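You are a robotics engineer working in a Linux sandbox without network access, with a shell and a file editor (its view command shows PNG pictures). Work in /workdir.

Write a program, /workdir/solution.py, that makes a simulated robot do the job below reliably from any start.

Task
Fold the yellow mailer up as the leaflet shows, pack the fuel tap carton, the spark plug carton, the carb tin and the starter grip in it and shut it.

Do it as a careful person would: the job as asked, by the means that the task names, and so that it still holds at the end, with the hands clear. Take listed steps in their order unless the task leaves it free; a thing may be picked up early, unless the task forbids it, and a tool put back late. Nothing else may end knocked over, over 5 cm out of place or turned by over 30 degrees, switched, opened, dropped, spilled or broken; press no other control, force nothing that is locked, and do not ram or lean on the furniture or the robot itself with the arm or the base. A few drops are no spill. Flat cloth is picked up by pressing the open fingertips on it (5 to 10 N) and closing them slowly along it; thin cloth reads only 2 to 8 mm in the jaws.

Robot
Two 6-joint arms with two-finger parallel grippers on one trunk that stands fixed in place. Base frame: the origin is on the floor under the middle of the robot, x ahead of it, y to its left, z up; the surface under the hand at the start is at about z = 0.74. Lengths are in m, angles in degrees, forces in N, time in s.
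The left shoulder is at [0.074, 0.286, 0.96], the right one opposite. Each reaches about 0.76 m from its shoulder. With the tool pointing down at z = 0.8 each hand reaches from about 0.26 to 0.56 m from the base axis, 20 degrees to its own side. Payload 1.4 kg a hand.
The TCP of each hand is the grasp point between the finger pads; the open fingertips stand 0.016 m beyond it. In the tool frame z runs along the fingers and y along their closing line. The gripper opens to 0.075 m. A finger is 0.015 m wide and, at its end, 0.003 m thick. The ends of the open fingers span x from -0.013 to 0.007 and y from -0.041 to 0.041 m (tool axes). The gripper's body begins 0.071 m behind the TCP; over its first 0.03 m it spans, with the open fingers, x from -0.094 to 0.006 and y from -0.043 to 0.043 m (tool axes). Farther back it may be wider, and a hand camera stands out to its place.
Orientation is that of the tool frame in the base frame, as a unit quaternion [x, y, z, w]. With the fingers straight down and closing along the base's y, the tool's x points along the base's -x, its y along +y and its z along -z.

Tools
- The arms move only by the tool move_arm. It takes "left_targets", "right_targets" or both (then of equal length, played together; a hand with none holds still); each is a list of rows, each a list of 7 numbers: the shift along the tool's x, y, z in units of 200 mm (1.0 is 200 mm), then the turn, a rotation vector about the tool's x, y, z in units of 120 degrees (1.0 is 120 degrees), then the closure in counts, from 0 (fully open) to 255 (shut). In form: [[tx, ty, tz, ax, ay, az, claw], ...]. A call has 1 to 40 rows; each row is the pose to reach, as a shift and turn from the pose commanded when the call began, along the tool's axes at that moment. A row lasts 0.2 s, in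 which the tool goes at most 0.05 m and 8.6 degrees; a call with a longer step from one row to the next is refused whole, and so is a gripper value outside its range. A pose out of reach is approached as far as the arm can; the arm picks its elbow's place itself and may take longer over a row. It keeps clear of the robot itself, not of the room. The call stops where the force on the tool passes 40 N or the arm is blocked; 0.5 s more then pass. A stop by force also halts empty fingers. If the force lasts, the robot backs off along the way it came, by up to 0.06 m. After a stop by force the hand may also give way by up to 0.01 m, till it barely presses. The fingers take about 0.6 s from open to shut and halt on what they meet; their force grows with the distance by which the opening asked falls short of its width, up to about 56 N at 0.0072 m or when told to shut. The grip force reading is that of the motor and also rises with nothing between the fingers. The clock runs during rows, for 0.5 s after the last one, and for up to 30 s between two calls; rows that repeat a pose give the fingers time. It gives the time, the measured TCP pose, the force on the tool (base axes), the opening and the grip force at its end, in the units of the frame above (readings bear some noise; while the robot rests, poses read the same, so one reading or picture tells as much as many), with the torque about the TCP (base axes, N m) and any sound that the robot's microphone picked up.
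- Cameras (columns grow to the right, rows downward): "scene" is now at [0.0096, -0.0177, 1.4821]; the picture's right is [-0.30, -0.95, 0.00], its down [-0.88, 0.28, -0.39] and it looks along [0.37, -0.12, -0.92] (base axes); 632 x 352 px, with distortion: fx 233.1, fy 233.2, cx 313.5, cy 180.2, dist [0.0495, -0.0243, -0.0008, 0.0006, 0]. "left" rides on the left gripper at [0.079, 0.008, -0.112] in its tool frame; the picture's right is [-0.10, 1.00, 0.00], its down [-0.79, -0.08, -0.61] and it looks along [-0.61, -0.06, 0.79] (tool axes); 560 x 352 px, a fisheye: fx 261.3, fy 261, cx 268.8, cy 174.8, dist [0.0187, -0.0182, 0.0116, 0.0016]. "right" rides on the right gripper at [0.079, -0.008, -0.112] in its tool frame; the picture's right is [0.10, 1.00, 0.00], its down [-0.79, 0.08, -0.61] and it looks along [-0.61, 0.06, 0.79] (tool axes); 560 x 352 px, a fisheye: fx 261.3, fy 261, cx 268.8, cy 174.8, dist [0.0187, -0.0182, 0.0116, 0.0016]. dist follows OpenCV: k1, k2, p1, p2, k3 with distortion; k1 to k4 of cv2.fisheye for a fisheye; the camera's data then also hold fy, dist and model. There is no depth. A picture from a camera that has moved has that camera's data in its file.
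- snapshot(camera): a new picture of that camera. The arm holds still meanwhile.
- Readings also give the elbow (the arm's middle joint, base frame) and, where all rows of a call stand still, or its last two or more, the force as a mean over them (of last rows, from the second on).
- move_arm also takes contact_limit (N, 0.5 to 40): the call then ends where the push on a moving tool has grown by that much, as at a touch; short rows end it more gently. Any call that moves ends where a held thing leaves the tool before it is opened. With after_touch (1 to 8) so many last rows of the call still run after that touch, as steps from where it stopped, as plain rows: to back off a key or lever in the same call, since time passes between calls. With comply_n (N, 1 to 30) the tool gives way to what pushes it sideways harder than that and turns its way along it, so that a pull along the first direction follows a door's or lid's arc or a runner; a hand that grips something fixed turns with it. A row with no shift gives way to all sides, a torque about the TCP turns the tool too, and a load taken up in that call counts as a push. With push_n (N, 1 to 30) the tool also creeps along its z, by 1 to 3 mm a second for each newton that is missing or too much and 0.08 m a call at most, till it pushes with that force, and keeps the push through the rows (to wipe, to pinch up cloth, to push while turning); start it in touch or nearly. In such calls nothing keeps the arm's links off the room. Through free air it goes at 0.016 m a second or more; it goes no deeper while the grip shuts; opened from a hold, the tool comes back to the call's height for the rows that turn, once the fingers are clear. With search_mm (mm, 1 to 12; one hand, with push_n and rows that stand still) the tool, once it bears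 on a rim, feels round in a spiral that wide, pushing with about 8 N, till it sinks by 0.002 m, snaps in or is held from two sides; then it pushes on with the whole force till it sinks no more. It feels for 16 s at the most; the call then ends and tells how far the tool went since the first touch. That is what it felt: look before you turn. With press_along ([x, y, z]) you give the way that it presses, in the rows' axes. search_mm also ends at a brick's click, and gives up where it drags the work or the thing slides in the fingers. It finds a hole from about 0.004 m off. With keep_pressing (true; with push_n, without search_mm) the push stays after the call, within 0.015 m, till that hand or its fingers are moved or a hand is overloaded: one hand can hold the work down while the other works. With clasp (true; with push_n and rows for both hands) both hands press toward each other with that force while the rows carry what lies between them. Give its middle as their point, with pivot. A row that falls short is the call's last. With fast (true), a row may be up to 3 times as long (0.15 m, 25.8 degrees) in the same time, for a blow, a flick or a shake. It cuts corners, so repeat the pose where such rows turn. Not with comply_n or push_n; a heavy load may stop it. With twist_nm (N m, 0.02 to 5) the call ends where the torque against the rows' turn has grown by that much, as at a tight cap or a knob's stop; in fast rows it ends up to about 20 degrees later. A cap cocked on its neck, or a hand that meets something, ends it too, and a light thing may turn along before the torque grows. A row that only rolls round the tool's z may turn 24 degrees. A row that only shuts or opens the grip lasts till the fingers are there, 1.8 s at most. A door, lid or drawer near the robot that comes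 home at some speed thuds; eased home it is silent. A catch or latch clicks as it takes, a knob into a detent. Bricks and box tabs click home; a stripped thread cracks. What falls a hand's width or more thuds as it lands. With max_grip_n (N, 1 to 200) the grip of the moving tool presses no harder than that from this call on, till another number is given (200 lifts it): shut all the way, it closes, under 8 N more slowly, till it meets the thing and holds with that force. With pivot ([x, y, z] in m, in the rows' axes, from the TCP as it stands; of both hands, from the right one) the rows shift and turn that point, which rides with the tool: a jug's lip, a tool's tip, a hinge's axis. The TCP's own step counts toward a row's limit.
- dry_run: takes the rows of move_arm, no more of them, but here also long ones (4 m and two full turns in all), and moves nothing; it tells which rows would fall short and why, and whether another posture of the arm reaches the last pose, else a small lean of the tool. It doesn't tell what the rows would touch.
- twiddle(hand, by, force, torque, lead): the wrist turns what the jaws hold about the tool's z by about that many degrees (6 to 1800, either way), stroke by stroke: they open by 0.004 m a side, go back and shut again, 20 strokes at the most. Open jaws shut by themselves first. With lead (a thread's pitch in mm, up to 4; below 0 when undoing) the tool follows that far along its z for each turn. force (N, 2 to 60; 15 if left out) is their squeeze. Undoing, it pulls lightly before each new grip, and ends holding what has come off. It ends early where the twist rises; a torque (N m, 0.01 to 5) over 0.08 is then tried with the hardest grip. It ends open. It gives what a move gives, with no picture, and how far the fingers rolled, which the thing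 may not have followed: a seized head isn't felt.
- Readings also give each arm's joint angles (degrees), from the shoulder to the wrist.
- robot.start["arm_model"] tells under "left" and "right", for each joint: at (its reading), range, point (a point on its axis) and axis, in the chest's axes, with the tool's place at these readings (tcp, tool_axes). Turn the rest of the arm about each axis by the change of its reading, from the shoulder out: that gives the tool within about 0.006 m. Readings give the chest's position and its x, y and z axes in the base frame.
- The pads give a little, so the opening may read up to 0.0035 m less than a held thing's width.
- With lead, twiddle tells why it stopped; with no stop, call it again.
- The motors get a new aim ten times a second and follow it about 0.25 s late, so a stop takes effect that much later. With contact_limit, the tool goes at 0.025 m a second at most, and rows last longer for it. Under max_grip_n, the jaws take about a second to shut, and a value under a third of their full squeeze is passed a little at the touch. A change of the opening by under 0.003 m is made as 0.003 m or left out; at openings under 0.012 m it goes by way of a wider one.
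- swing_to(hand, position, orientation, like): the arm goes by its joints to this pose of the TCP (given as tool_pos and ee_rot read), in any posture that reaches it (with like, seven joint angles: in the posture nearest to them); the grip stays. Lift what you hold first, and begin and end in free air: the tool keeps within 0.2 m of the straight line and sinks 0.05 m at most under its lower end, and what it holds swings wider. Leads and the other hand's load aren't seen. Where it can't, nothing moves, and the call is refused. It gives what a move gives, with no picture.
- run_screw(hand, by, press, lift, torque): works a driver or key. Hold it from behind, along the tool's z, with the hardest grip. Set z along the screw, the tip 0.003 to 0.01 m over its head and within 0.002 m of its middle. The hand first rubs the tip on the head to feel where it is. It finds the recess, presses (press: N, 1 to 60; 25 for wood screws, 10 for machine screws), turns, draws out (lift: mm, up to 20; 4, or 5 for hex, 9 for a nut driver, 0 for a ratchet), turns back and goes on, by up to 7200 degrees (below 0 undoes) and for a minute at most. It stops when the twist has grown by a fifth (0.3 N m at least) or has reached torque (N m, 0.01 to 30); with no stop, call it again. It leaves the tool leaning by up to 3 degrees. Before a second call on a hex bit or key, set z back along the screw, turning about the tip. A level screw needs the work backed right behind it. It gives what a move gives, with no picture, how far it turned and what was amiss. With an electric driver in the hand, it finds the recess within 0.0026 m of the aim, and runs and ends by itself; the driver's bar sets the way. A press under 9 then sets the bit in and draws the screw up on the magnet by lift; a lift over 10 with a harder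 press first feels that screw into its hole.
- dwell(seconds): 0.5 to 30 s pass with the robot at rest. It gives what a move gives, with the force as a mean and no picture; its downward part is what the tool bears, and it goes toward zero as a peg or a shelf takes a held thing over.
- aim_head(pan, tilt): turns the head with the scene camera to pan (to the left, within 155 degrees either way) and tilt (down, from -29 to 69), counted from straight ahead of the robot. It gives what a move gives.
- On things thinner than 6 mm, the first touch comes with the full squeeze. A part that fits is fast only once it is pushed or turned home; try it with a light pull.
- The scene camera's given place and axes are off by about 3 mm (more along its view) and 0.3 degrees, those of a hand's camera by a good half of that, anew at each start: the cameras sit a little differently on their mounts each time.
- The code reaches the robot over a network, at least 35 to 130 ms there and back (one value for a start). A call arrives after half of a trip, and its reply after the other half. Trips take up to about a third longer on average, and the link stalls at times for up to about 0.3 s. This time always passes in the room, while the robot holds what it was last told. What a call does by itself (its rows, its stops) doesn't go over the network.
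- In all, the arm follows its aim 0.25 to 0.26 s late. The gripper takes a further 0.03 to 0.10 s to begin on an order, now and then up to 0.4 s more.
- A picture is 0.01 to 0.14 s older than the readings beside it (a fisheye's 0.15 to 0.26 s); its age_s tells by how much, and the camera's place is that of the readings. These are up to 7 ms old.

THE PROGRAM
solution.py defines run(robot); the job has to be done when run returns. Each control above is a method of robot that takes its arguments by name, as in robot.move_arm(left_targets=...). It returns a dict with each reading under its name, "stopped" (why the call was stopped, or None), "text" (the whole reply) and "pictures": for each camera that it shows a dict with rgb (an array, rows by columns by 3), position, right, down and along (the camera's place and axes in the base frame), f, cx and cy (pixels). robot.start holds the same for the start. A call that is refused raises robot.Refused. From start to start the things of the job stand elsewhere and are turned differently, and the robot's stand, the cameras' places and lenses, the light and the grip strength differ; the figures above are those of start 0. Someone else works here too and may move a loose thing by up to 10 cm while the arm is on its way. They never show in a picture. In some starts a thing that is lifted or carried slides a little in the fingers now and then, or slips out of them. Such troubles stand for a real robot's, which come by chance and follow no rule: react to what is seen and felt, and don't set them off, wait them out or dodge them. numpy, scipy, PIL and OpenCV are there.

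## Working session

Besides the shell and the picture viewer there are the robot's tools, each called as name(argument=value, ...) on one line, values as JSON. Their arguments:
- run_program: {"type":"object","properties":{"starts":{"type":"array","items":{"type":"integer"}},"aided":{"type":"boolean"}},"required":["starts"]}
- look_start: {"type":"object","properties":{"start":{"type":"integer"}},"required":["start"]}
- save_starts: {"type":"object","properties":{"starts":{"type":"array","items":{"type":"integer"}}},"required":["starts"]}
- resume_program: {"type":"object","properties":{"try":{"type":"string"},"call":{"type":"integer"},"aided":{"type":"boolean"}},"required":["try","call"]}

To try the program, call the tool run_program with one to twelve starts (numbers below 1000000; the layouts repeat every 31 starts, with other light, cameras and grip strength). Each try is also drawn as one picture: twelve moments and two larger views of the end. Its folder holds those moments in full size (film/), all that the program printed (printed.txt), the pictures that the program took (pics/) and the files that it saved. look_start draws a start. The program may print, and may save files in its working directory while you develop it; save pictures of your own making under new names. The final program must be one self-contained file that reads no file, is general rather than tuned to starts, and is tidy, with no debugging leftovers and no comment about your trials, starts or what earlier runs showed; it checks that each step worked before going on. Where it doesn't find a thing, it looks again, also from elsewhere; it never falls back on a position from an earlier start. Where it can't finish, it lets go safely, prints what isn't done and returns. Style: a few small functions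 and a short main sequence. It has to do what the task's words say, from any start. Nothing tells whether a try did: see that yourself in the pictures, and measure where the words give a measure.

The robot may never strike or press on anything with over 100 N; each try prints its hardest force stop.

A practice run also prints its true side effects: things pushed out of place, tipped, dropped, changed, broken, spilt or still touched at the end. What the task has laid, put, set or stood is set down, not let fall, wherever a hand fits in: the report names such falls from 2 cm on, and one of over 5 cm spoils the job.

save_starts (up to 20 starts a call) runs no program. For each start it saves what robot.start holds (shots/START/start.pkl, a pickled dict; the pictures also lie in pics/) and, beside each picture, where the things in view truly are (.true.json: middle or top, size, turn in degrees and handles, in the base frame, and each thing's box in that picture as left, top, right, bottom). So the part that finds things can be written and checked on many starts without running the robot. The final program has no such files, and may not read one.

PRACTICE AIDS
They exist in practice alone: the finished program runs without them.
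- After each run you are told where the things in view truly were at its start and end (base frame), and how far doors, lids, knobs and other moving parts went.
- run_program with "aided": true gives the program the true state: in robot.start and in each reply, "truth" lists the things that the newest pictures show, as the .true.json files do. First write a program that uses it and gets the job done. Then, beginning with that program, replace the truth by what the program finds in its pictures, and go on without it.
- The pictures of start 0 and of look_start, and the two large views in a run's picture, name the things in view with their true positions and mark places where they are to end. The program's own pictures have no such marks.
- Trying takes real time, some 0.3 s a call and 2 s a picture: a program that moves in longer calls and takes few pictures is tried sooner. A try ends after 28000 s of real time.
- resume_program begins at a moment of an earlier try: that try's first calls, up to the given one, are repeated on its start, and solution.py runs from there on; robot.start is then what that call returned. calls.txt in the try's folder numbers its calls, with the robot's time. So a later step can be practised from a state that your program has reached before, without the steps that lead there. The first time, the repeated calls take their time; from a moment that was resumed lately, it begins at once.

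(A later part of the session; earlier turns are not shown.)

```bash
cd /workdir; cat s/d_eye.py s/e_rig.py
```

```text
# ---- Seeing the mailer ----

class View:
    """A picture, sorted into yellow card, wood and the rest."""

    def __init__(self, picture):
        self.picture, self.pose = picture, camera_pose(picture)
        self.red, self.green, self.blue = np.log(cv2.GaussianBlur(picture['rgb'].astype(np.float32), (0, 0), 0.7) + 4).transpose(2, 0, 1)
        warmth = self.red - self.blue
        self.black = (self.red < 4.5) & (warmth < 2.65 - self.red / 2) & (warmth > -0.25) & (abs(self.red - self.green - 0.15) < 0.35)
        self.warm = (warmth > 0.45) & (self.red - self.green > -0.1) & (self.red > 3.1)
        self.yellow = 2.3 * self.green - 1.3 * self.red - self.blue - 0.44
        self.vote = (np.clip(5 * self.yellow, -1, 1) * (self.warm & ~self.black))[::2, ::2]
        self.hidden = np.zeros_like(self.warm)

    def hide(self, balls):
        """Marks the part of the picture that these balls span."""
        ends = balls[:, None, :3] + 1.5 * balls[:, None, 3:] * np.r_[np.eye(3), -np.eye(3)]
        hull = cv2.convexHull(self.project(ends.reshape(-1, 3)).astype(np.int32))
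        self.hidden = cv2.fillConvexPoly(np.uint8(self.hidden), hull, 1) > 0

    def project(self, points):
        x, y, z = np.moveaxis(apply(inv(self.pose), points), -1, 0)
        lens = self.picture
        if lens['model'] == 'fisheye':
            radius = np.hypot(x, y) + 1e-9
            angle = np.arctan2(radius, z)
            scale = angle * np.polyval([*lens['dist'][::-1], 1], np.minimum(angle, 1.3) ** 2) / radius
            u, v = x * scale, y * scale
        else:
            k1, k2, p1, p2, k3 = lens['dist']
            x, y = x / np.maximum(z, 1), y / np.maximum(z, 1)
            square = np.minimum(x * x + y * y, 3)
            scale = np.polyval([k3, k2, k1, 1], square)
            u, v = x * scale + 2 * p1 * x * y + p2 * (square + 2 * x * x), y * scale + p1 * (square + 2 * y * y) + 2 * p2 * x * y
        return np.stack([lens['f'] * u + lens['cx'], lens['fy'] * v + lens['cy']], -1)

    def silhouette(self, rims):
        """The mailer's panels drawn at half the picture's size."""
        mask = np.zeros(self.vote.shape, np.uint8)
        for pixels in np.split(self.project(rims), RIM_ENDS):
            cv2.fillPoly(mask, [np.round(8 * pixels).astype(np.int32)], 1, shift=4)
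        return mask

    def edges(self, rims, axes, reach):
        """Where the mailer's outline meets the wood: which rim points, their miss in pixels, and its change with their place."""
        middle = (rims + rims[RIM_NEXT]) / 2
        along = unit(rims[RIM_NEXT] - rims)
        pixels = self.project(middle)
        slopes = self.project(middle[:, None] + np.eye(3)) - pixels[:, None]
        normal = unit(np.einsum('ni,nij->nj', along, slopes)) @ [[0, 1], [-1, 0]]
        slope = np.einsum('nij,nj->ni', slopes, normal)
        outward = np.sign((np.cross(along, axes) * slope).sum(1))[:, None]
        normal, slope = normal * outward, slope * outward
        pixels = pixels + normal * 1.5 * np.abs((axes * slope).sum(1))[:, None]
        free = np.flatnonzero(sample(self.silhouette(rims), (pixels + 4 * normal) / 2, 0, 1) == 0)
        steps = np.arange(-reach - 3, reach + 4)
        line = pixels[free, None] + steps[:, None] * normal[free, None]
        yellow, warm = sample(self.yellow, line), sample(self.warm, line, 0)
        inside, before, after, outside = yellow[:, 1:-6], yellow[:, 3:-4], yellow[:, 4:-3], yellow[:, 6:-1]
        found = (before > 0) & (after <= 0) & (inside > 0.05) & (outside < -0.05) & (inside - outside > 0.3)
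        found &= warm[:, :-7] & warm[:, 4:-3] & warm[:, 7:]
        miss = np.where(found, steps[3:-4] + before / np.maximum(before - after, 1e-6), np.inf)
        miss = np.take_along_axis(miss, np.abs(miss).argmin(1)[:, None], 1)[:, 0]
        seen = np.isfinite(miss)
        return free[seen], miss[seen], slope[free[seen]]


def sample(image, pixels, order=1, beyond=0):
    return ndimage.map_coordinates(image, [pixels[..., 1], pixels[..., 0]], order=order, cval=beyond)


def rim(outline):
    """Closely spaced points round an outline."""
    corners = np.array(outline, float)
    return np.vstack([np.linspace(a, b, int(np.linalg.norm(b - a) / 7) + 1, endpoint=False)
                      for a, b in zip(corners, np.roll(corners, -1, 0))])


def lineage(name):
    """The creases between a panel and the base."""
    return [] if name == 'base' else [name] + lineage(PANELS[name][0])


CREASES = list(PANELS)[1:]
RIMS = [np.pad(rim(panel[3]), ((0, 0), (0, 1)), constant_values=1.5) for panel in PANELS.values()]
RIM_PANEL = np.repeat(np.arange(len(RIMS)), [len(points) for points in RIMS])
RIM_ENDS = np.flatnonzero(np.diff(RIM_PANEL)) + 1
RIM_NEXT = np.concatenate([np.roll(part, -1) for part in np.split(np.arange(len(RIM_PANEL)), RIM_ENDS)])
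MOVED_BY = np.array([[crease in lineage(name) for crease in CREASES] for name in PANELS])[RIM_PANEL]


class Tracker:
    """A Kalman filter for the errors of both arms and of the scene camera, the mailer's place and its creases' angles.

    It fits the outline of the mailer's panels to that of the yellow card in the pictures.
    """
    ERRORS = {'left': slice(0, 27), 'right': slice(27, 54), 'scene': slice(54, 60)}
    PLACE, ANGLES = slice(60, 63), slice(63, 79)

    def __init__(self, arms):
        self.arms = {arm.name: arm for arm in arms}
        self.state = np.zeros(79)
        self.cov = np.diag(np.r_[Arm.SPREAD, Arm.SPREAD, 3, 3, 4, [0.3] * 3, np.zeros(19)] ** 2)
        for arm in arms:
            arm.error = self.state[self.ERRORS[arm.name]]

    @property
    def box(self):
        return on_table(*self.state[self.PLACE])

    @property
    def angles(self):
        return dict(zip(CREASES, self.state[self.ANGLES]))

    def expect(self, index, value, spread):
        """Forgets what was known of a part of the state."""
        self.state[index] = value
        self.cov[index], self.cov[:, index] = 0, 0
        self.cov[index, index] = np.diag(np.square(spread))

    def mailer(self):
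        """The panels' rim points with their normals, and a point on each crease with its axis."""
        poses = [self.box @ pose for pose in panel_poses(self.angles).values()]
        creases = [(apply(pose, (*at, 1.5)), pose[:3, :3] @ np.cross(way, EZ))
                   for pose, (_, at, way, _) in zip(poses[1:], list(PANELS.values())[1:])]
        return np.vstack(list(map(apply, poses, RIMS))), np.array(poses)[RIM_PANEL, :3, 2], np.array(creases)

    def camera(self, name, view):
        """The camera's true pose, and its change with each term of its error."""
        if name in self.arms:
            return self.arms[name].camera(self.arms[name].q)
        given = camera_pose(view.picture)
        return given @ nudge(np.eye(4), self.state[self.ERRORS[name]]), np.kron(np.eye(2), given[:3, :3])

    def score(self, views):
        rims = self.mailer()[0]
        return sum((view.silhouette(rims) * view.vote).sum() for view in views.values())

    def fit(self, views, reaches=(30, 24, 18, 12, 8, 6, 4, 3, 3)):
        """Brings the state into line with the pictures; gives its new covariance and the number of edge points that fit."""
        prior = np.r_[self.state, np.zeros(6 * len(views))]
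        state, wobble = prior.copy(), np.tile([0.8] * 3 + [0.2] * 3, len(views))
        certainty = np.linalg.inv(block_diag(self.cov + 1e-6 * np.eye(79), np.diag(wobble ** 2)))
        for reach in reaches:
            rims, normals, creases = self.mailer()
            matrix, vector, count = certainty.copy(), certainty @ (prior - state), 0
            for number, (name, view) in enumerate(views.items()):
                own = slice(79 + 6 * number, 85 + 6 * number)
                pose, change = self.camera(name, view)
                view.pose = nudge(pose, state[own])
                which, miss, slope = view.edges(rims, normals, reach if name in self.arms else max(3, reach // 2))
                points = (rims + rims[RIM_NEXT])[which] / 2
                jac = np.zeros((len(which), len(state)))
                jac[:, own] = -np.c_[slope, np.radians(np.cross(points - pose[:3, 3], slope))]
                jac[:, self.ERRORS[name]] = jac[:, own] @ change
                jac[:, self.PLACE] = np.c_[slope[:, :2], np.radians(np.cross(points - self.box[:3, 3], slope)[:, 2])]
                lever = np.cross(creases[:, 1], points[:, None] - creases[:, 0])
                jac[:, self.ANGLES] = np.radians(np.einsum('nci,ni->nc', lever, slope)) * MOVED_BY[which]
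                noise = 0.5 + (slope ** 2).sum(1) + (reach / 6) ** 2
                weight = 1 / (noise + miss ** 2)
                matrix += jac.T * weight @ jac
                vector += jac.T @ (weight * miss)
                count += (miss ** 2 < noise).sum()
            state += np.linalg.solve(matrix, vector)
            self.state[:] = state[:79]
        return np.linalg.inv(matrix)[:79, :79], count

    def scan(self, views, index, values, cost):
        """Sets terms of the state to those of the values that explain the pictures best."""
        scores = []
        for value in values:
            self.state[index] = value
            scores.append(self.score(views))
        self.state[index] = values[np.argmax(scores - cost)]

    def find(self, view):
        """Looks for the mailer all over the table in the scene picture."""
        card = ndimage.binary_opening(top_view(view, [view.yellow * view.warm], GRID)[0] > 0, iterations=2)
        blobs, count = ndimage.label(card)
        if not count:
            raise Trouble('the mailer is not in sight')
        spot = GRID[blobs == np.bincount(blobs[card]).argmax()].mean(0)[:2]
        self.scan({'scene': view}, self.PLACE, [(*spot - turn(EZ, yaw)[:2, 0] * ahead, yaw)
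                                                for yaw in range(-180, 180, 10) for ahead in (0, 30, 60, 90)], np.zeros(1))
        self.expect(self.PLACE, self.state[self.PLACE], (30, 30, 10))

    def misfit(self, views):
        """The share of the mailer's silhouette in which the pictures show bare wood."""
        rims = self.mailer()[0]
        votes = np.concatenate([view.vote[view.silhouette(rims) > 0] for view in views.values()])
        return (votes < -0.5).sum() / max(1, (votes != 0).sum())

    def calibrate(self, views):
        """Learns the errors of arms and cameras from pictures of the flat blank."""
        self.cov[self.PLACE, self.PLACE] += np.diag([0.01, 0.01, 0.001])
        self.cov, _ = self.fit(views)

    def track(self, views, box, expected, known):
        """Finds the mailer near this place, with creases near their expected angles, at their known ones, or as they were."""
        self.cov = np.zeros_like(self.cov)
        angles = list({**self.angles, **known, **expected}.values())
        self.expect(self.ANGLES, angles, [20 if name in expected else 0.1 if name in known else 2 for name in CREASES])
        self.expect(self.PLACE, place_of(box), (10, 10, 5))
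        self.settle(views, expected)
        if self.misfit(views) > 0.08:
            near, score = self.state.copy(), self.score(views)
            self.state[self.ANGLES] = angles
            self.find(views['scene'])
            self.settle(views, expected)
            if self.score(views) < 1.05 * score:
                self.state[:] = near

    def settle(self, views, expected):
        """Fits roughly, tries all angles for the expected creases, then fits finely."""
        self.fit(views, (24, 16, 10))
        for index, name in enumerate(CREASES, self.ANGLES.start):
            if name in expected:
                values = np.arange(-10, 150, 5)
                self.scan(views, index, values, np.abs(values - expected[name]) / 2)
        self.fit(views, (12, 8, 6, 4, 3, 3))


def grid(x, y, length, width, step):
    """Points on the table round (x, y)."""
    rows, columns = np.mgrid[-length / 2:length / 2:step, -width / 2:width / 2:step]
    return np.stack([x + rows, y + columns, 0 * rows + TABLE[2, 3]], -1)


def top_view(view, images, points):
    """What these images of a view show at these points."""
    pixels = view.project(points)
    return np.array([sample(np.float32(image), pixels) for image in images])


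GRID = grid(460, 0, 620, 1160, 3)


# ---- Moving and looking ----

MIRROR = np.diag([1., -1, 1, 1])
Tip = namedtuple('Tip', 'pose opening force')


def tip(x, y, z, yaw=0, pitch=0, lean=0, opening=0, finger=0, force=(0, 0, 0)):
    """A way point of the right hand's fingertips; the left hand takes its mirror image.

    Pitch points the fingers away from the camera's side, lean towards +y. With finger (-1 or 1) the place is that of
    one open finger. Force (N) is what the tips are to push with.
    """
    pose = shift(x, y, z) @ turn(EZ, yaw) @ turn(EX, lean) @ turn(EY, 180 - pitch) @ shift(0, -finger * opening / 2)
    return Tip(pose, opening, np.array(force, float))


def moved(point, x=0, y=0, z=0, opening=None):
    """A way point shifted, and without its push."""
    return Tip(shift(x, y, z) @ point.pose, point.opening if opening is None else opening, np.zeros(3))


class Rig:
    """Moves the two arms through way points, and keeps what is known of the table."""

    def __init__(self, robot):
        self.robot = robot
        self.arms = {side: Arm(robot.start, name) for name, side in SIDE.items()}
        self.eye = Tracker(self.arms.values())
        self.box, self.angles = TABLE, self.eye.angles
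        self.places, self.room, self.edge, self.adrift = {}, None, None, set()
        self.holder, self.load, self.clicks = None, None, 0
        self.known, self.worked = {}, set()

    def call(self, control, **arguments):
        """Works a control of the robot and takes in its readings."""
        try:
            reply = getattr(self.robot, control)(**arguments)
        except self.robot.Refused as refusal:
            raise Trouble(f'{control} was refused: {refusal}') from refusal
        self.clicks += reply['text'].count('click')
        for arm in self.arms.values():
            arm.read(reply)
        return reply

    def place(self, side, point, base=None):
        """A way point, given in the mailer's frame or another, in the robot's frame."""
        base = self.box if base is None else base
        if side == LEFT:
            point = Tip(MIRROR @ point.pose @ MIRROR, point.opening, point.force * [1, -1, 1])
        return Tip(base @ point.pose, point.opening, base[:3, :3] @ point.force)

    def aim(self, side):
        """The way point that this hand was last sent to."""
        arm = self.arms[side]
        q, force, opening = arm.aim
        return self.place(side, Tip(inv(self.box) @ arm.tips(q), opening, force @ self.box[:3, :3]), np.eye(4))

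    def where(self, side):
        """The fingertips' place in the mailer's frame, mirrored for the left hand."""
        arm = self.arms[side]
        return (inv(self.box) @ arm.tips(arm.q))[:3, 3] * [1, -side, 1]

    def plan(self, ways, pace, straight):
        """For each row, each arm's joint angles, force and opening."""
        last = {side: self.arms[side].aim for side in ways}
        rows = []
        for points in zip(*ways.values()):
            goals = dict(zip(ways, points))
            ends = {side: self.arms[side].reach(goals[side].pose, last[side][0]) for side in ways}
            starts = {side: self.arms[side].tips(last[side][0]) for side in ways}
            count = 1
            for side, goal in goals.items():
                step = gap(starts[side], goal.pose)
                count = max(count, np.linalg.norm(step[:3]) / pace, np.linalg.norm(step[3:]) / min(6, pace),
                            np.abs(ends[side] - last[side][0]).max() / 6, np.linalg.norm(goal.force - last[side][1]) * 4 / pace)
            for share in np.linspace(0, 1, int(np.ceil(count)) + 1)[1:]:
                row = {}
                for side, goal in goals.items():
                    q, force, opening = (a + (b - a) * share for a, b in zip(last[side], (ends[side], goal.force, goal.opening)))
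                    if straight:
                        q = self.arms[side].reach(nudge(starts[side], gap(starts[side], goal.pose) * share), q)
                    row[side] = q, force, opening
                rows.append(row)
            last = rows[-1]
        return rows

    def play(self, rows, **options):
        """Sends the rows. A stop takes the push off both hands; where only something slid out of the jaws, they go on."""
        while rows:
            part = rows[:40]
            targets = {self.arms[side].name + '_targets': self.arms[side].targets([row[side] for row in part]) for side in part[0]}
            reply = self.call('move_arm', **targets, **options)
            stop = reply['stopped'] or ('out of reach' if 'as far as the arm can' in reply['text'] else '')
            at = re.search(r'row (\d+)', stop)
            done = min(int(at[1]), len(part)) if at else len(part)
            aims = {side: part[done - 1].get(side, arm.aim) for side, arm in self.arms.items()}
            for side, arm in self.arms.items():
                arm.set_aim((arm.q, np.zeros(3), aims[side][2]) if stop else aims[side])
            for side in BOTH if stop else ():
                self.anchor(side)
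            if stop and 'left the tool' not in stop:
                raise Trouble(f'the arm stopped: {stop}')
            if stop:
                self.play([{side: [a + (b - a) * share for a, b in zip(arm.aim, aims[side])] for side, arm in self.arms.items()}
                           for share in (0.25, 0.5, 0.75, 1)])
            rows = rows[done:]

    def move(self, ways, pace=8, base=None, straight=True, **options):
        """Takes the hands (a dict by side) through their way points, at pace mm a row."""
        ways = {side: [self.place(side, point, base) for point in way] for side, way in ways.items()}
        self.play(self.plan(ways, pace, straight), **options)

    def go(self, sides, *way, **options):
        """Takes one hand, or both as mirror images, along straight lines."""
        self.move({int(side): way for side in np.ravel(sides)}, **options)

    def travel(self, sides, *way, **options):
        self.go(sides, *way, pace=30, straight=False, **options)

    def lift(self, side, height=80):
        self.go(side, moved(self.aim(side)), moved(self.aim(side), z=height), pace=15)

    def park(self, sides=BOTH):
        """Takes hands to where their cameras overlook the mailer."""
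        self.travel(sides, tip(0, -275, 150, yaw=45, pitch=25, lean=10), base=on_table(350, self.box[1, 3]))
        for side in self.adrift.intersection(np.ravel(sides)):
            self.anchor(side)

    def anchor(self, side):
        """Sends a hand to its way point outright. Rows are relative, so a stop or a row that fell short leaves it off."""
        arm = self.arms[side]
        self.adrift.add(side)
        with suppress(Trouble):
            self.call('swing_to', hand=arm.name, position=(arm.command[:3, 3] / 1000).tolist(), like=arm.angles,
                      orientation=Rotation.from_matrix(arm.command[:3, :3]).as_quat().tolist())
            self.adrift.discard(side)

    def follow(self, side, *way, gain=1, lead=(0, 0, 0)):
        """Takes a hand through way points, sending it on each time by as much as it has trailed them; gives that lead."""
        for point in way:
            self.go(side, point._replace(pose=shift(*lead) @ point.pose), pace=5)
            lead = np.clip(lead + gain * (point.pose[:3, 3] - self.where(side)), -25, 25)
        return lead

    def can_go(self, side, *way, base):
        """Whether the robot itself finds these way points within reach."""
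        arm = self.arms[side]
        aims = [row[side] for row in self.plan({side: [self.place(side, point, base) for point in way]}, 20, False)]
        return 'fall short' not in self.robot.dry_run(**{arm.name + '_targets': arm.targets(aims[::-1][::len(aims) // 40 + 1][::-1])})['text']

    def wait(self, seconds=0.5):
        self.call('dwell', seconds=seconds)

    def pictures(self, *cameras):
        self.wait()
        views = {name: View(self.robot.snapshot(camera=name)['pictures'][name]) for name in cameras}
        for name, view in views.items():
            view.pose = self.eye.camera(name, view)[0]
            if name in SIDE:
                arm = self.arms[SIDE[name]]
                for finger in np.split(arm.outline(arm.actual(arm.q), arm.aim[2])[:14], 2):
                    view.hide(finger)
        return views

    def look(self, expected=(), hidden=()):
        """Measures the mailer's place and angles, given those expected of worked creases and assumed of hidden ones."""
        unloaded = [arm.name for arm in self.arms.values() if np.linalg.norm(arm.aim[1]) < 4]
        views = self.pictures('scene', *unloaded)
        self.worked.update(expected)
        held = {'front': 91} if self.holder else {}
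        self.eye.track(views, self.box, dict(expected), {**self.known, **held, **dict(hidden)})
        self.box, self.angles = self.eye.box, self.eye.angles
        self.confirm(views)

    def confirm(self, views):
        if self.eye.misfit(views) > 0.17:
            raise Trouble('the mailer does not look as it should')

    def look_afresh(self):
        """Measures all creases that have been worked and are still free."""
        self.look({name: self.angles[name] for name in self.worked if name not in self.known})

    def clearance(self, points):
        """How far these points lie from the leaflet and whatever else leans back at the far side of the table."""
        feet = points[:, :2] - np.outer(points[:, 2] - TABLE[2, 3], (0.3, 0))
        return ndimage.map_coordinates(self.room, (feet - GRID[0, 0, :2]).T / 3, order=1, mode='nearest')
```

```bash
cd /workdir; cat s/f_items.py; cat s/j_main.py
```

```text
# ---- Finding and moving the items ----

def blue(view):
    return view.red - view.blue < -0.1


def red(view):
    """Red paint, also where glare turns it pink."""
    redness = view.red - view.green
    return (redness > 0.8) | (view.red > 4.6) & (redness > 0.15) & (redness - view.green + view.blue > 0.14)


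def black(view):
    return view.black & ~ndimage.binary_dilation(ndimage.binary_opening(blue(view)), iterations=7)


# Each item's colour in a picture, how much of it has that colour, the points (x, y) that it covers, its size along y
# and z, and its place in the mailer (x, y, its tilt towards the lid and the hand's yaw).
Item = namedtuple('Item', 'name colour share covers width height slot')
ITEMS = [Item('fuel tap carton', lambda view: view.red - view.green < -0.2, 0.35,
              lambda x, y: (abs(x) < 33) & (abs(y) < 21), 42, 22, (21, -39, -5, 90)),
         Item('carb tin', red, 0.7,
              lambda x, y: np.hypot(x, y) < 24.5, 49, 19, (-26, -49, 0, 0)),
         Item('starter grip', black, 0.8,
              lambda x, y: (abs(x) < np.where(y < 0, 38, 10)) & (abs(y) < 20), 40, 19, (22, 39, -6, 90)),
         Item('spark plug carton', blue, 0.35,
              lambda x, y: (abs(x) < 44) & (abs(y) < 12), 24, 22, (-25, 26, 3, 90))]
TIN = ITEMS[1]


def spot(item, views, points):
    """How well the item fits the pictures on this patch of table (1 at best), and where."""
    step = points[1, 0, 0] - points[0, 0, 0]
    points = points + EZ * item.height / 2
    disc = cv2.getStructuringElement(cv2.MORPH_ELLIPSE, (int(9 / step) * 2 + 1,) * 2)
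    shown, bare, seen = 0, 0, 0
    for view in views:
        colour, warm, visible = top_view(view, np.array([item.colour(view), view.warm, ~view.hidden]) & ~view.hidden, points) > 0.5
        colour = cv2.morphologyEx(np.uint8(colour), cv2.MORPH_CLOSE, disc)
        shown, bare, seen = shown + colour, bare + warm * (1 - colour), seen + (visible | colour)
    solid = cv2.GaussianBlur(np.float32((seen - bare) / (seen + bare + 1e-6)), (0, 0), 2 / step)
    coloured = np.float32(shown / (seen + 1e-6) / item.share)
    span = np.arange(-(63 // step), 63 // step + 1) * step
    best = 0, None
    for yaw in np.arange(0, 360, 2 * step):
        inside = np.uint8(item.covers(*np.moveaxis(np.dstack(np.meshgrid(span, span, indexing='ij')) @ turn(EZ, yaw)[:2, :2], -1, 0)))
        around = cv2.dilate(inside, disc, iterations=2) - inside
        fit = cv2.filter2D(solid, -1, inside / inside.sum() - around / around.sum())
        fit *= np.minimum(cv2.filter2D(coloured, -1, inside / inside.sum()), 1) ** 2
        if fit.max() > best[0]:
            best = fit.max(), on_table(*points[fit > 0.995 * fit.max()].mean(0)[:2], yaw)
    return best


ASIDE = tip(280, -420, 210)
OUTLOOKS = [ASIDE, tip(300, -340, 170, yaw=-35), tip(310, -260, 170, yaw=10, pitch=5), tip(300, -330, 150, yaw=75, pitch=5)]


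def sight(rig, side, item, near):
    """Where the hand's camera shows an item, near this place; None if it is not there."""
    x, y, _ = place_of(near)
    views = rig.pictures(rig.arms[side].name).values()
    for size in (180, 330):
        fit, place = spot(item, views, grid(max(x, rig.edge + size / 2 - 50), y, size, size, 1.5))
        if fit > 0.35:
            return place


def search(rig, item):
    """Looks for an item in the mailer, once that is made up, and then all over the table from several places."""
    for side in BOTH if rig.known else ():
        rig.travel(BOTH, tip(-25, -125, 125, yaw=80, opening=75))
        place = sight(rig, side, item, rig.box)
        if place is not None:
            rig.places[item] = place
            return
    views = []
    for outlook in OUTLOOKS:
        rig.travel(BOTH, outlook, base=TABLE)
        views += rig.pictures('scene', 'left', 'right').values()
    fit, place = spot(item, views, GRID)
    if fit < 0.08:
        raise Trouble(f'the {item.name} is not in sight')
    rig.places[item] = place


def jaws(item, yaw, pitch, lean=0):
    """The hand round an item, in the item's frame."""
    opening = min(item.width + 32, 75)
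    point = tip(0, 0, 13 + opening / 2 * abs(np.sin(np.radians(lean))), yaw, pitch, lean, opening)
    return point._replace(pose=point.pose @ shift(z=8))


def fits(rig, side, point, base):
    """Whether the hand can come down to this way point, clear of the stand and of the things at the back."""
    arm = rig.arms[side]
    q, room = arm.MIDDLE * [0, 1, 1, 1, 1, 0], np.inf
    for height in (0, HOVER / 2, HOVER):
        try:
            q = arm.reach(rig.place(side, moved(point, z=height), base).pose, q, slack=0)
        except Trouble:
            return False
        balls = arm.outline(arm.actual(q), point.opening)
        room = min(room, off_stand(balls))
        if min(room, (rig.clearance(balls) - balls[:, 3]).min()) < 8 or np.abs(q[:, None] - arm.range).min() < 5:
            return False
    return room > 30 or rig.can_go(side, moved(point, z=HOVER), point, base=base)


HOVER = 95
# The hand's pitch, lean and skew on an item, the plainest first.
GRASPS = sorted(itertools.product((15, 0, 30, -15, 42, -30), (0, 8, -8, 15, -15), (0, 12, -12, 25, -25)),
                key=lambda grasp: abs(grasp[0] - 15) / 15 + abs(grasp[1]) / 4 + abs(grasp[2]) / 8)


def choose_grasp(rig, item):
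    """A hand for an item, and its yaw, pitch and lean on it."""
    x, y, yaw = place_of(rig.places[item])
    side = LEFT if y > 0 else RIGHT
    headings = [0, 180] if item is not TIN else range(0, 360, 20)
    headings = sorted(headings, key=lambda heading: -np.cos(np.radians(heading - side * yaw)))
    for (pitch, lean, skew), heading in itertools.product(GRASPS, headings):
        if fits(rig, side, jaws(item, heading + skew, pitch, lean), rig.places[item]):
            return side, (heading + skew, pitch, lean)
    raise Trouble(f'the {item.name} is out of reach')


def find_again(rig, side, item):
    """Measures an item's place anew; tells whether it lay under the hand, as expected."""
    before = rig.places[item]
    place = sight(rig, side, item, before)
    if place is None:
        search(rig, item)
        return False
    rig.places[item] = place
    return np.linalg.norm(place[:2, 3] - before[:2, 3]) < 20


def holds(rig, side, item):
    return abs(rig.arms[side].width - item.width) < 9


def pick(rig, item):
    """Takes an item from the table; gives the hand and its way point in the item's frame."""
    for _ in range(4):
        side, grasp = choose_grasp(rig, item)
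        rig.travel(side, moved(jaws(item, *grasp), z=HOVER), base=rig.places[item])
        if not find_again(rig, side, item):
            continue
        place, (side, grasp) = rig.places[item], choose_grasp(rig, item)
        point = jaws(item, *grasp)
        rig.travel(side, moved(point, z=45), base=place)
        rig.go(side, point, base=place)
        rig.wait()
        if rig.where(side)[2] < point.pose[2, 3] + 7:
            point = moved(point, opening=0)
            rig.go(side, point, base=place, max_grip_n=25)
            rig.go(side, moved(point, z=35), base=place)
            if holds(rig, side, item):
                rig.load = side, item, point
                return side, point
            rig.go(side, moved(point, z=2), moved(jaws(item, *grasp), z=2), base=place)
        rig.lift(side, 60)
    raise Trouble(f'the {item.name} could not be picked up')


def set_down(rig, side, item, point, base):
    """Lowers the held item to this place and lets go of it there."""
    rig.go(side, moved(point, z=14), base=base, pace=12)
    arm = rig.arms[side]
    trail = arm.tips(arm.aim[0])[:3, 3] - arm.tips(arm.q)[:3, 3]
    rig.places[item], base = base, shift(*np.clip(trail[:2], -6, 6), -2) @ base
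    rig.go(side, point, base=base, pace=4)
    held, loose = holds(rig, side, item), moved(point, opening=min(arm.width + 12, 75))
    rig.load = None
    rig.go(side, loose, base=base)
    rig.go(side, moved(loose, z=HOVER), base=base, pace=12)
    if not held:
        lost(rig, item)


def lost(rig, item):
    rig.load = None
    search(rig, item)
    raise Trouble(f'the {item.name} slipped out of the fingers')


def in_the_way(rig, item):
    return abs(rig.places[item][1, 3]) < 405


def put_aside(rig, item):
    """Moves an item out of the space that the folding needs."""
    side, point = pick(rig, item)
    others = np.array([place[:2, 3] for other, place in rig.places.items() if other is not item])
    heading = -side * np.degrees(np.arctan2(-point.pose[1, 0], -point.pose[0, 0]))
    spots = [on_table(x, side * 455, side * slant - heading) for slant in (0, 25, -25, 50, -50) for x in (335, 450, 390)]
    spots.sort(key=lambda at: -min(110, np.linalg.norm(others - at[:2, 3], axis=1).min()))
    for at in spots:
        if fits(rig, side, point, at):
            rig.travel(side, moved(point, z=40), base=at)
            set_down(rig, side, item, point, at)
            return find_again(rig, side, item)
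    raise Trouble(f'there is no room for the {item.name}')


# ---- The job ----

def withdraw(rig):
    """Puts back what a hand carries, opens jaws that grip something, and backs both hands away."""
    rig.holder = None
    if rig.load:
        side, item, point = rig.load
        with suppress(Trouble):
            rig.lift(side, 40)
            rig.travel(side, moved(point, z=76), base=rig.places[item])
            set_down(rig, side, item, point, rig.places[item])
        rig.load = None
    for side, arm in rig.arms.items():
        point = moved(rig.aim(side))
        if arm.width > point.opening + 1.5:
            point = moved(point, opening=min(arm.width + 24, 75))
        out = point._replace(pose=point.pose @ shift(z=-55))
        with suppress(Trouble):
            rig.go(side, point, point, out, moved(out, z=30))
    with suppress(Trouble):
        rig.park()


def past(crease, angle):
    return lambda rig: rig.angles[crease] > angle


def step(goal, check, *actions):
    """An action is a function of the rig, or such a function with its further arguments."""
    return goal, check, [action if isinstance(action, tuple) else (action,) for action in actions]


NAME = {LEFT: 'left', RIGHT: 'right'}
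STEPS = [step('find the mailer and the items', lambda rig: len(rig.places) == len(ITEMS), survey),
         step('make room', lambda rig: not any(in_the_way(rig, item) for item in ITEMS), clear_table),
         step('crease the front wall', past('front', 18), square_up, bend_ear, start_front),
         step('crease the back wall', past('back', 15), start_back),
         step('raise the back wall', past('back', 45), draw_near, raise_back),
         step('stand the back wall upright', past('back', 80), draw_near, overbend_back),
         *[step(f'fold in the {NAME[side]} {ear}', past((ear, side), 70), slide_to_work_place, (fold, side))
           for side in BOTH for ear, fold in (('back ear', fold_back_ear), ('front ear', fold_front_ear))],
         step('raise the right wall', past(('outer', RIGHT), 30), raise_right_wall),
         step('roll the right wall in', past(('outer', RIGHT), 80), roll_right_wall),
         step('raise the left wall', past(('outer', LEFT), 30), lean_lid_back, raise_left_wall),
         step('roll the left wall in', past(('outer', LEFT), 80), roll_left_wall),
         *[step(f'pack the {item.name}', partial(packed, item=item), carry_to_work_place, (pack, item)) for item in ITEMS],
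         step('fold the tuck flap', past('tuck', 28), crease_tuck),
         step('crease the wings', lambda rig: all(rig.angles['wing', side] > 22 for side in BOTH), crease_wings),
         *[step(f'fold in the {NAME[side]} wing', past(('wing', side), 75), (flatten_wing, side)) for side in BOTH],
         step('shut the lid', past('lid', 85), shut)]


def carry_out(rig, check, actions):
    """Does a step until its check passes, three times at most."""
    for _ in range(3):
        try:
            for action, *arguments in actions:
                action(rig, *arguments)
            if check(rig):
                return True
        except Trouble as trouble:
            print(trouble)
            withdraw(rig)
            with suppress(Trouble):
                rig.look_afresh()
    return False


def run(robot):
    rig = Rig(robot)
    for number, (_, check, actions) in enumerate(STEPS):
        if not carry_out(rig, check, actions):
            withdraw(rig)
            print('Not done:', ', '.join(goal for goal, _, _ in STEPS[number:]))
            return
    print('The mailer is folded, packed and shut.')
```

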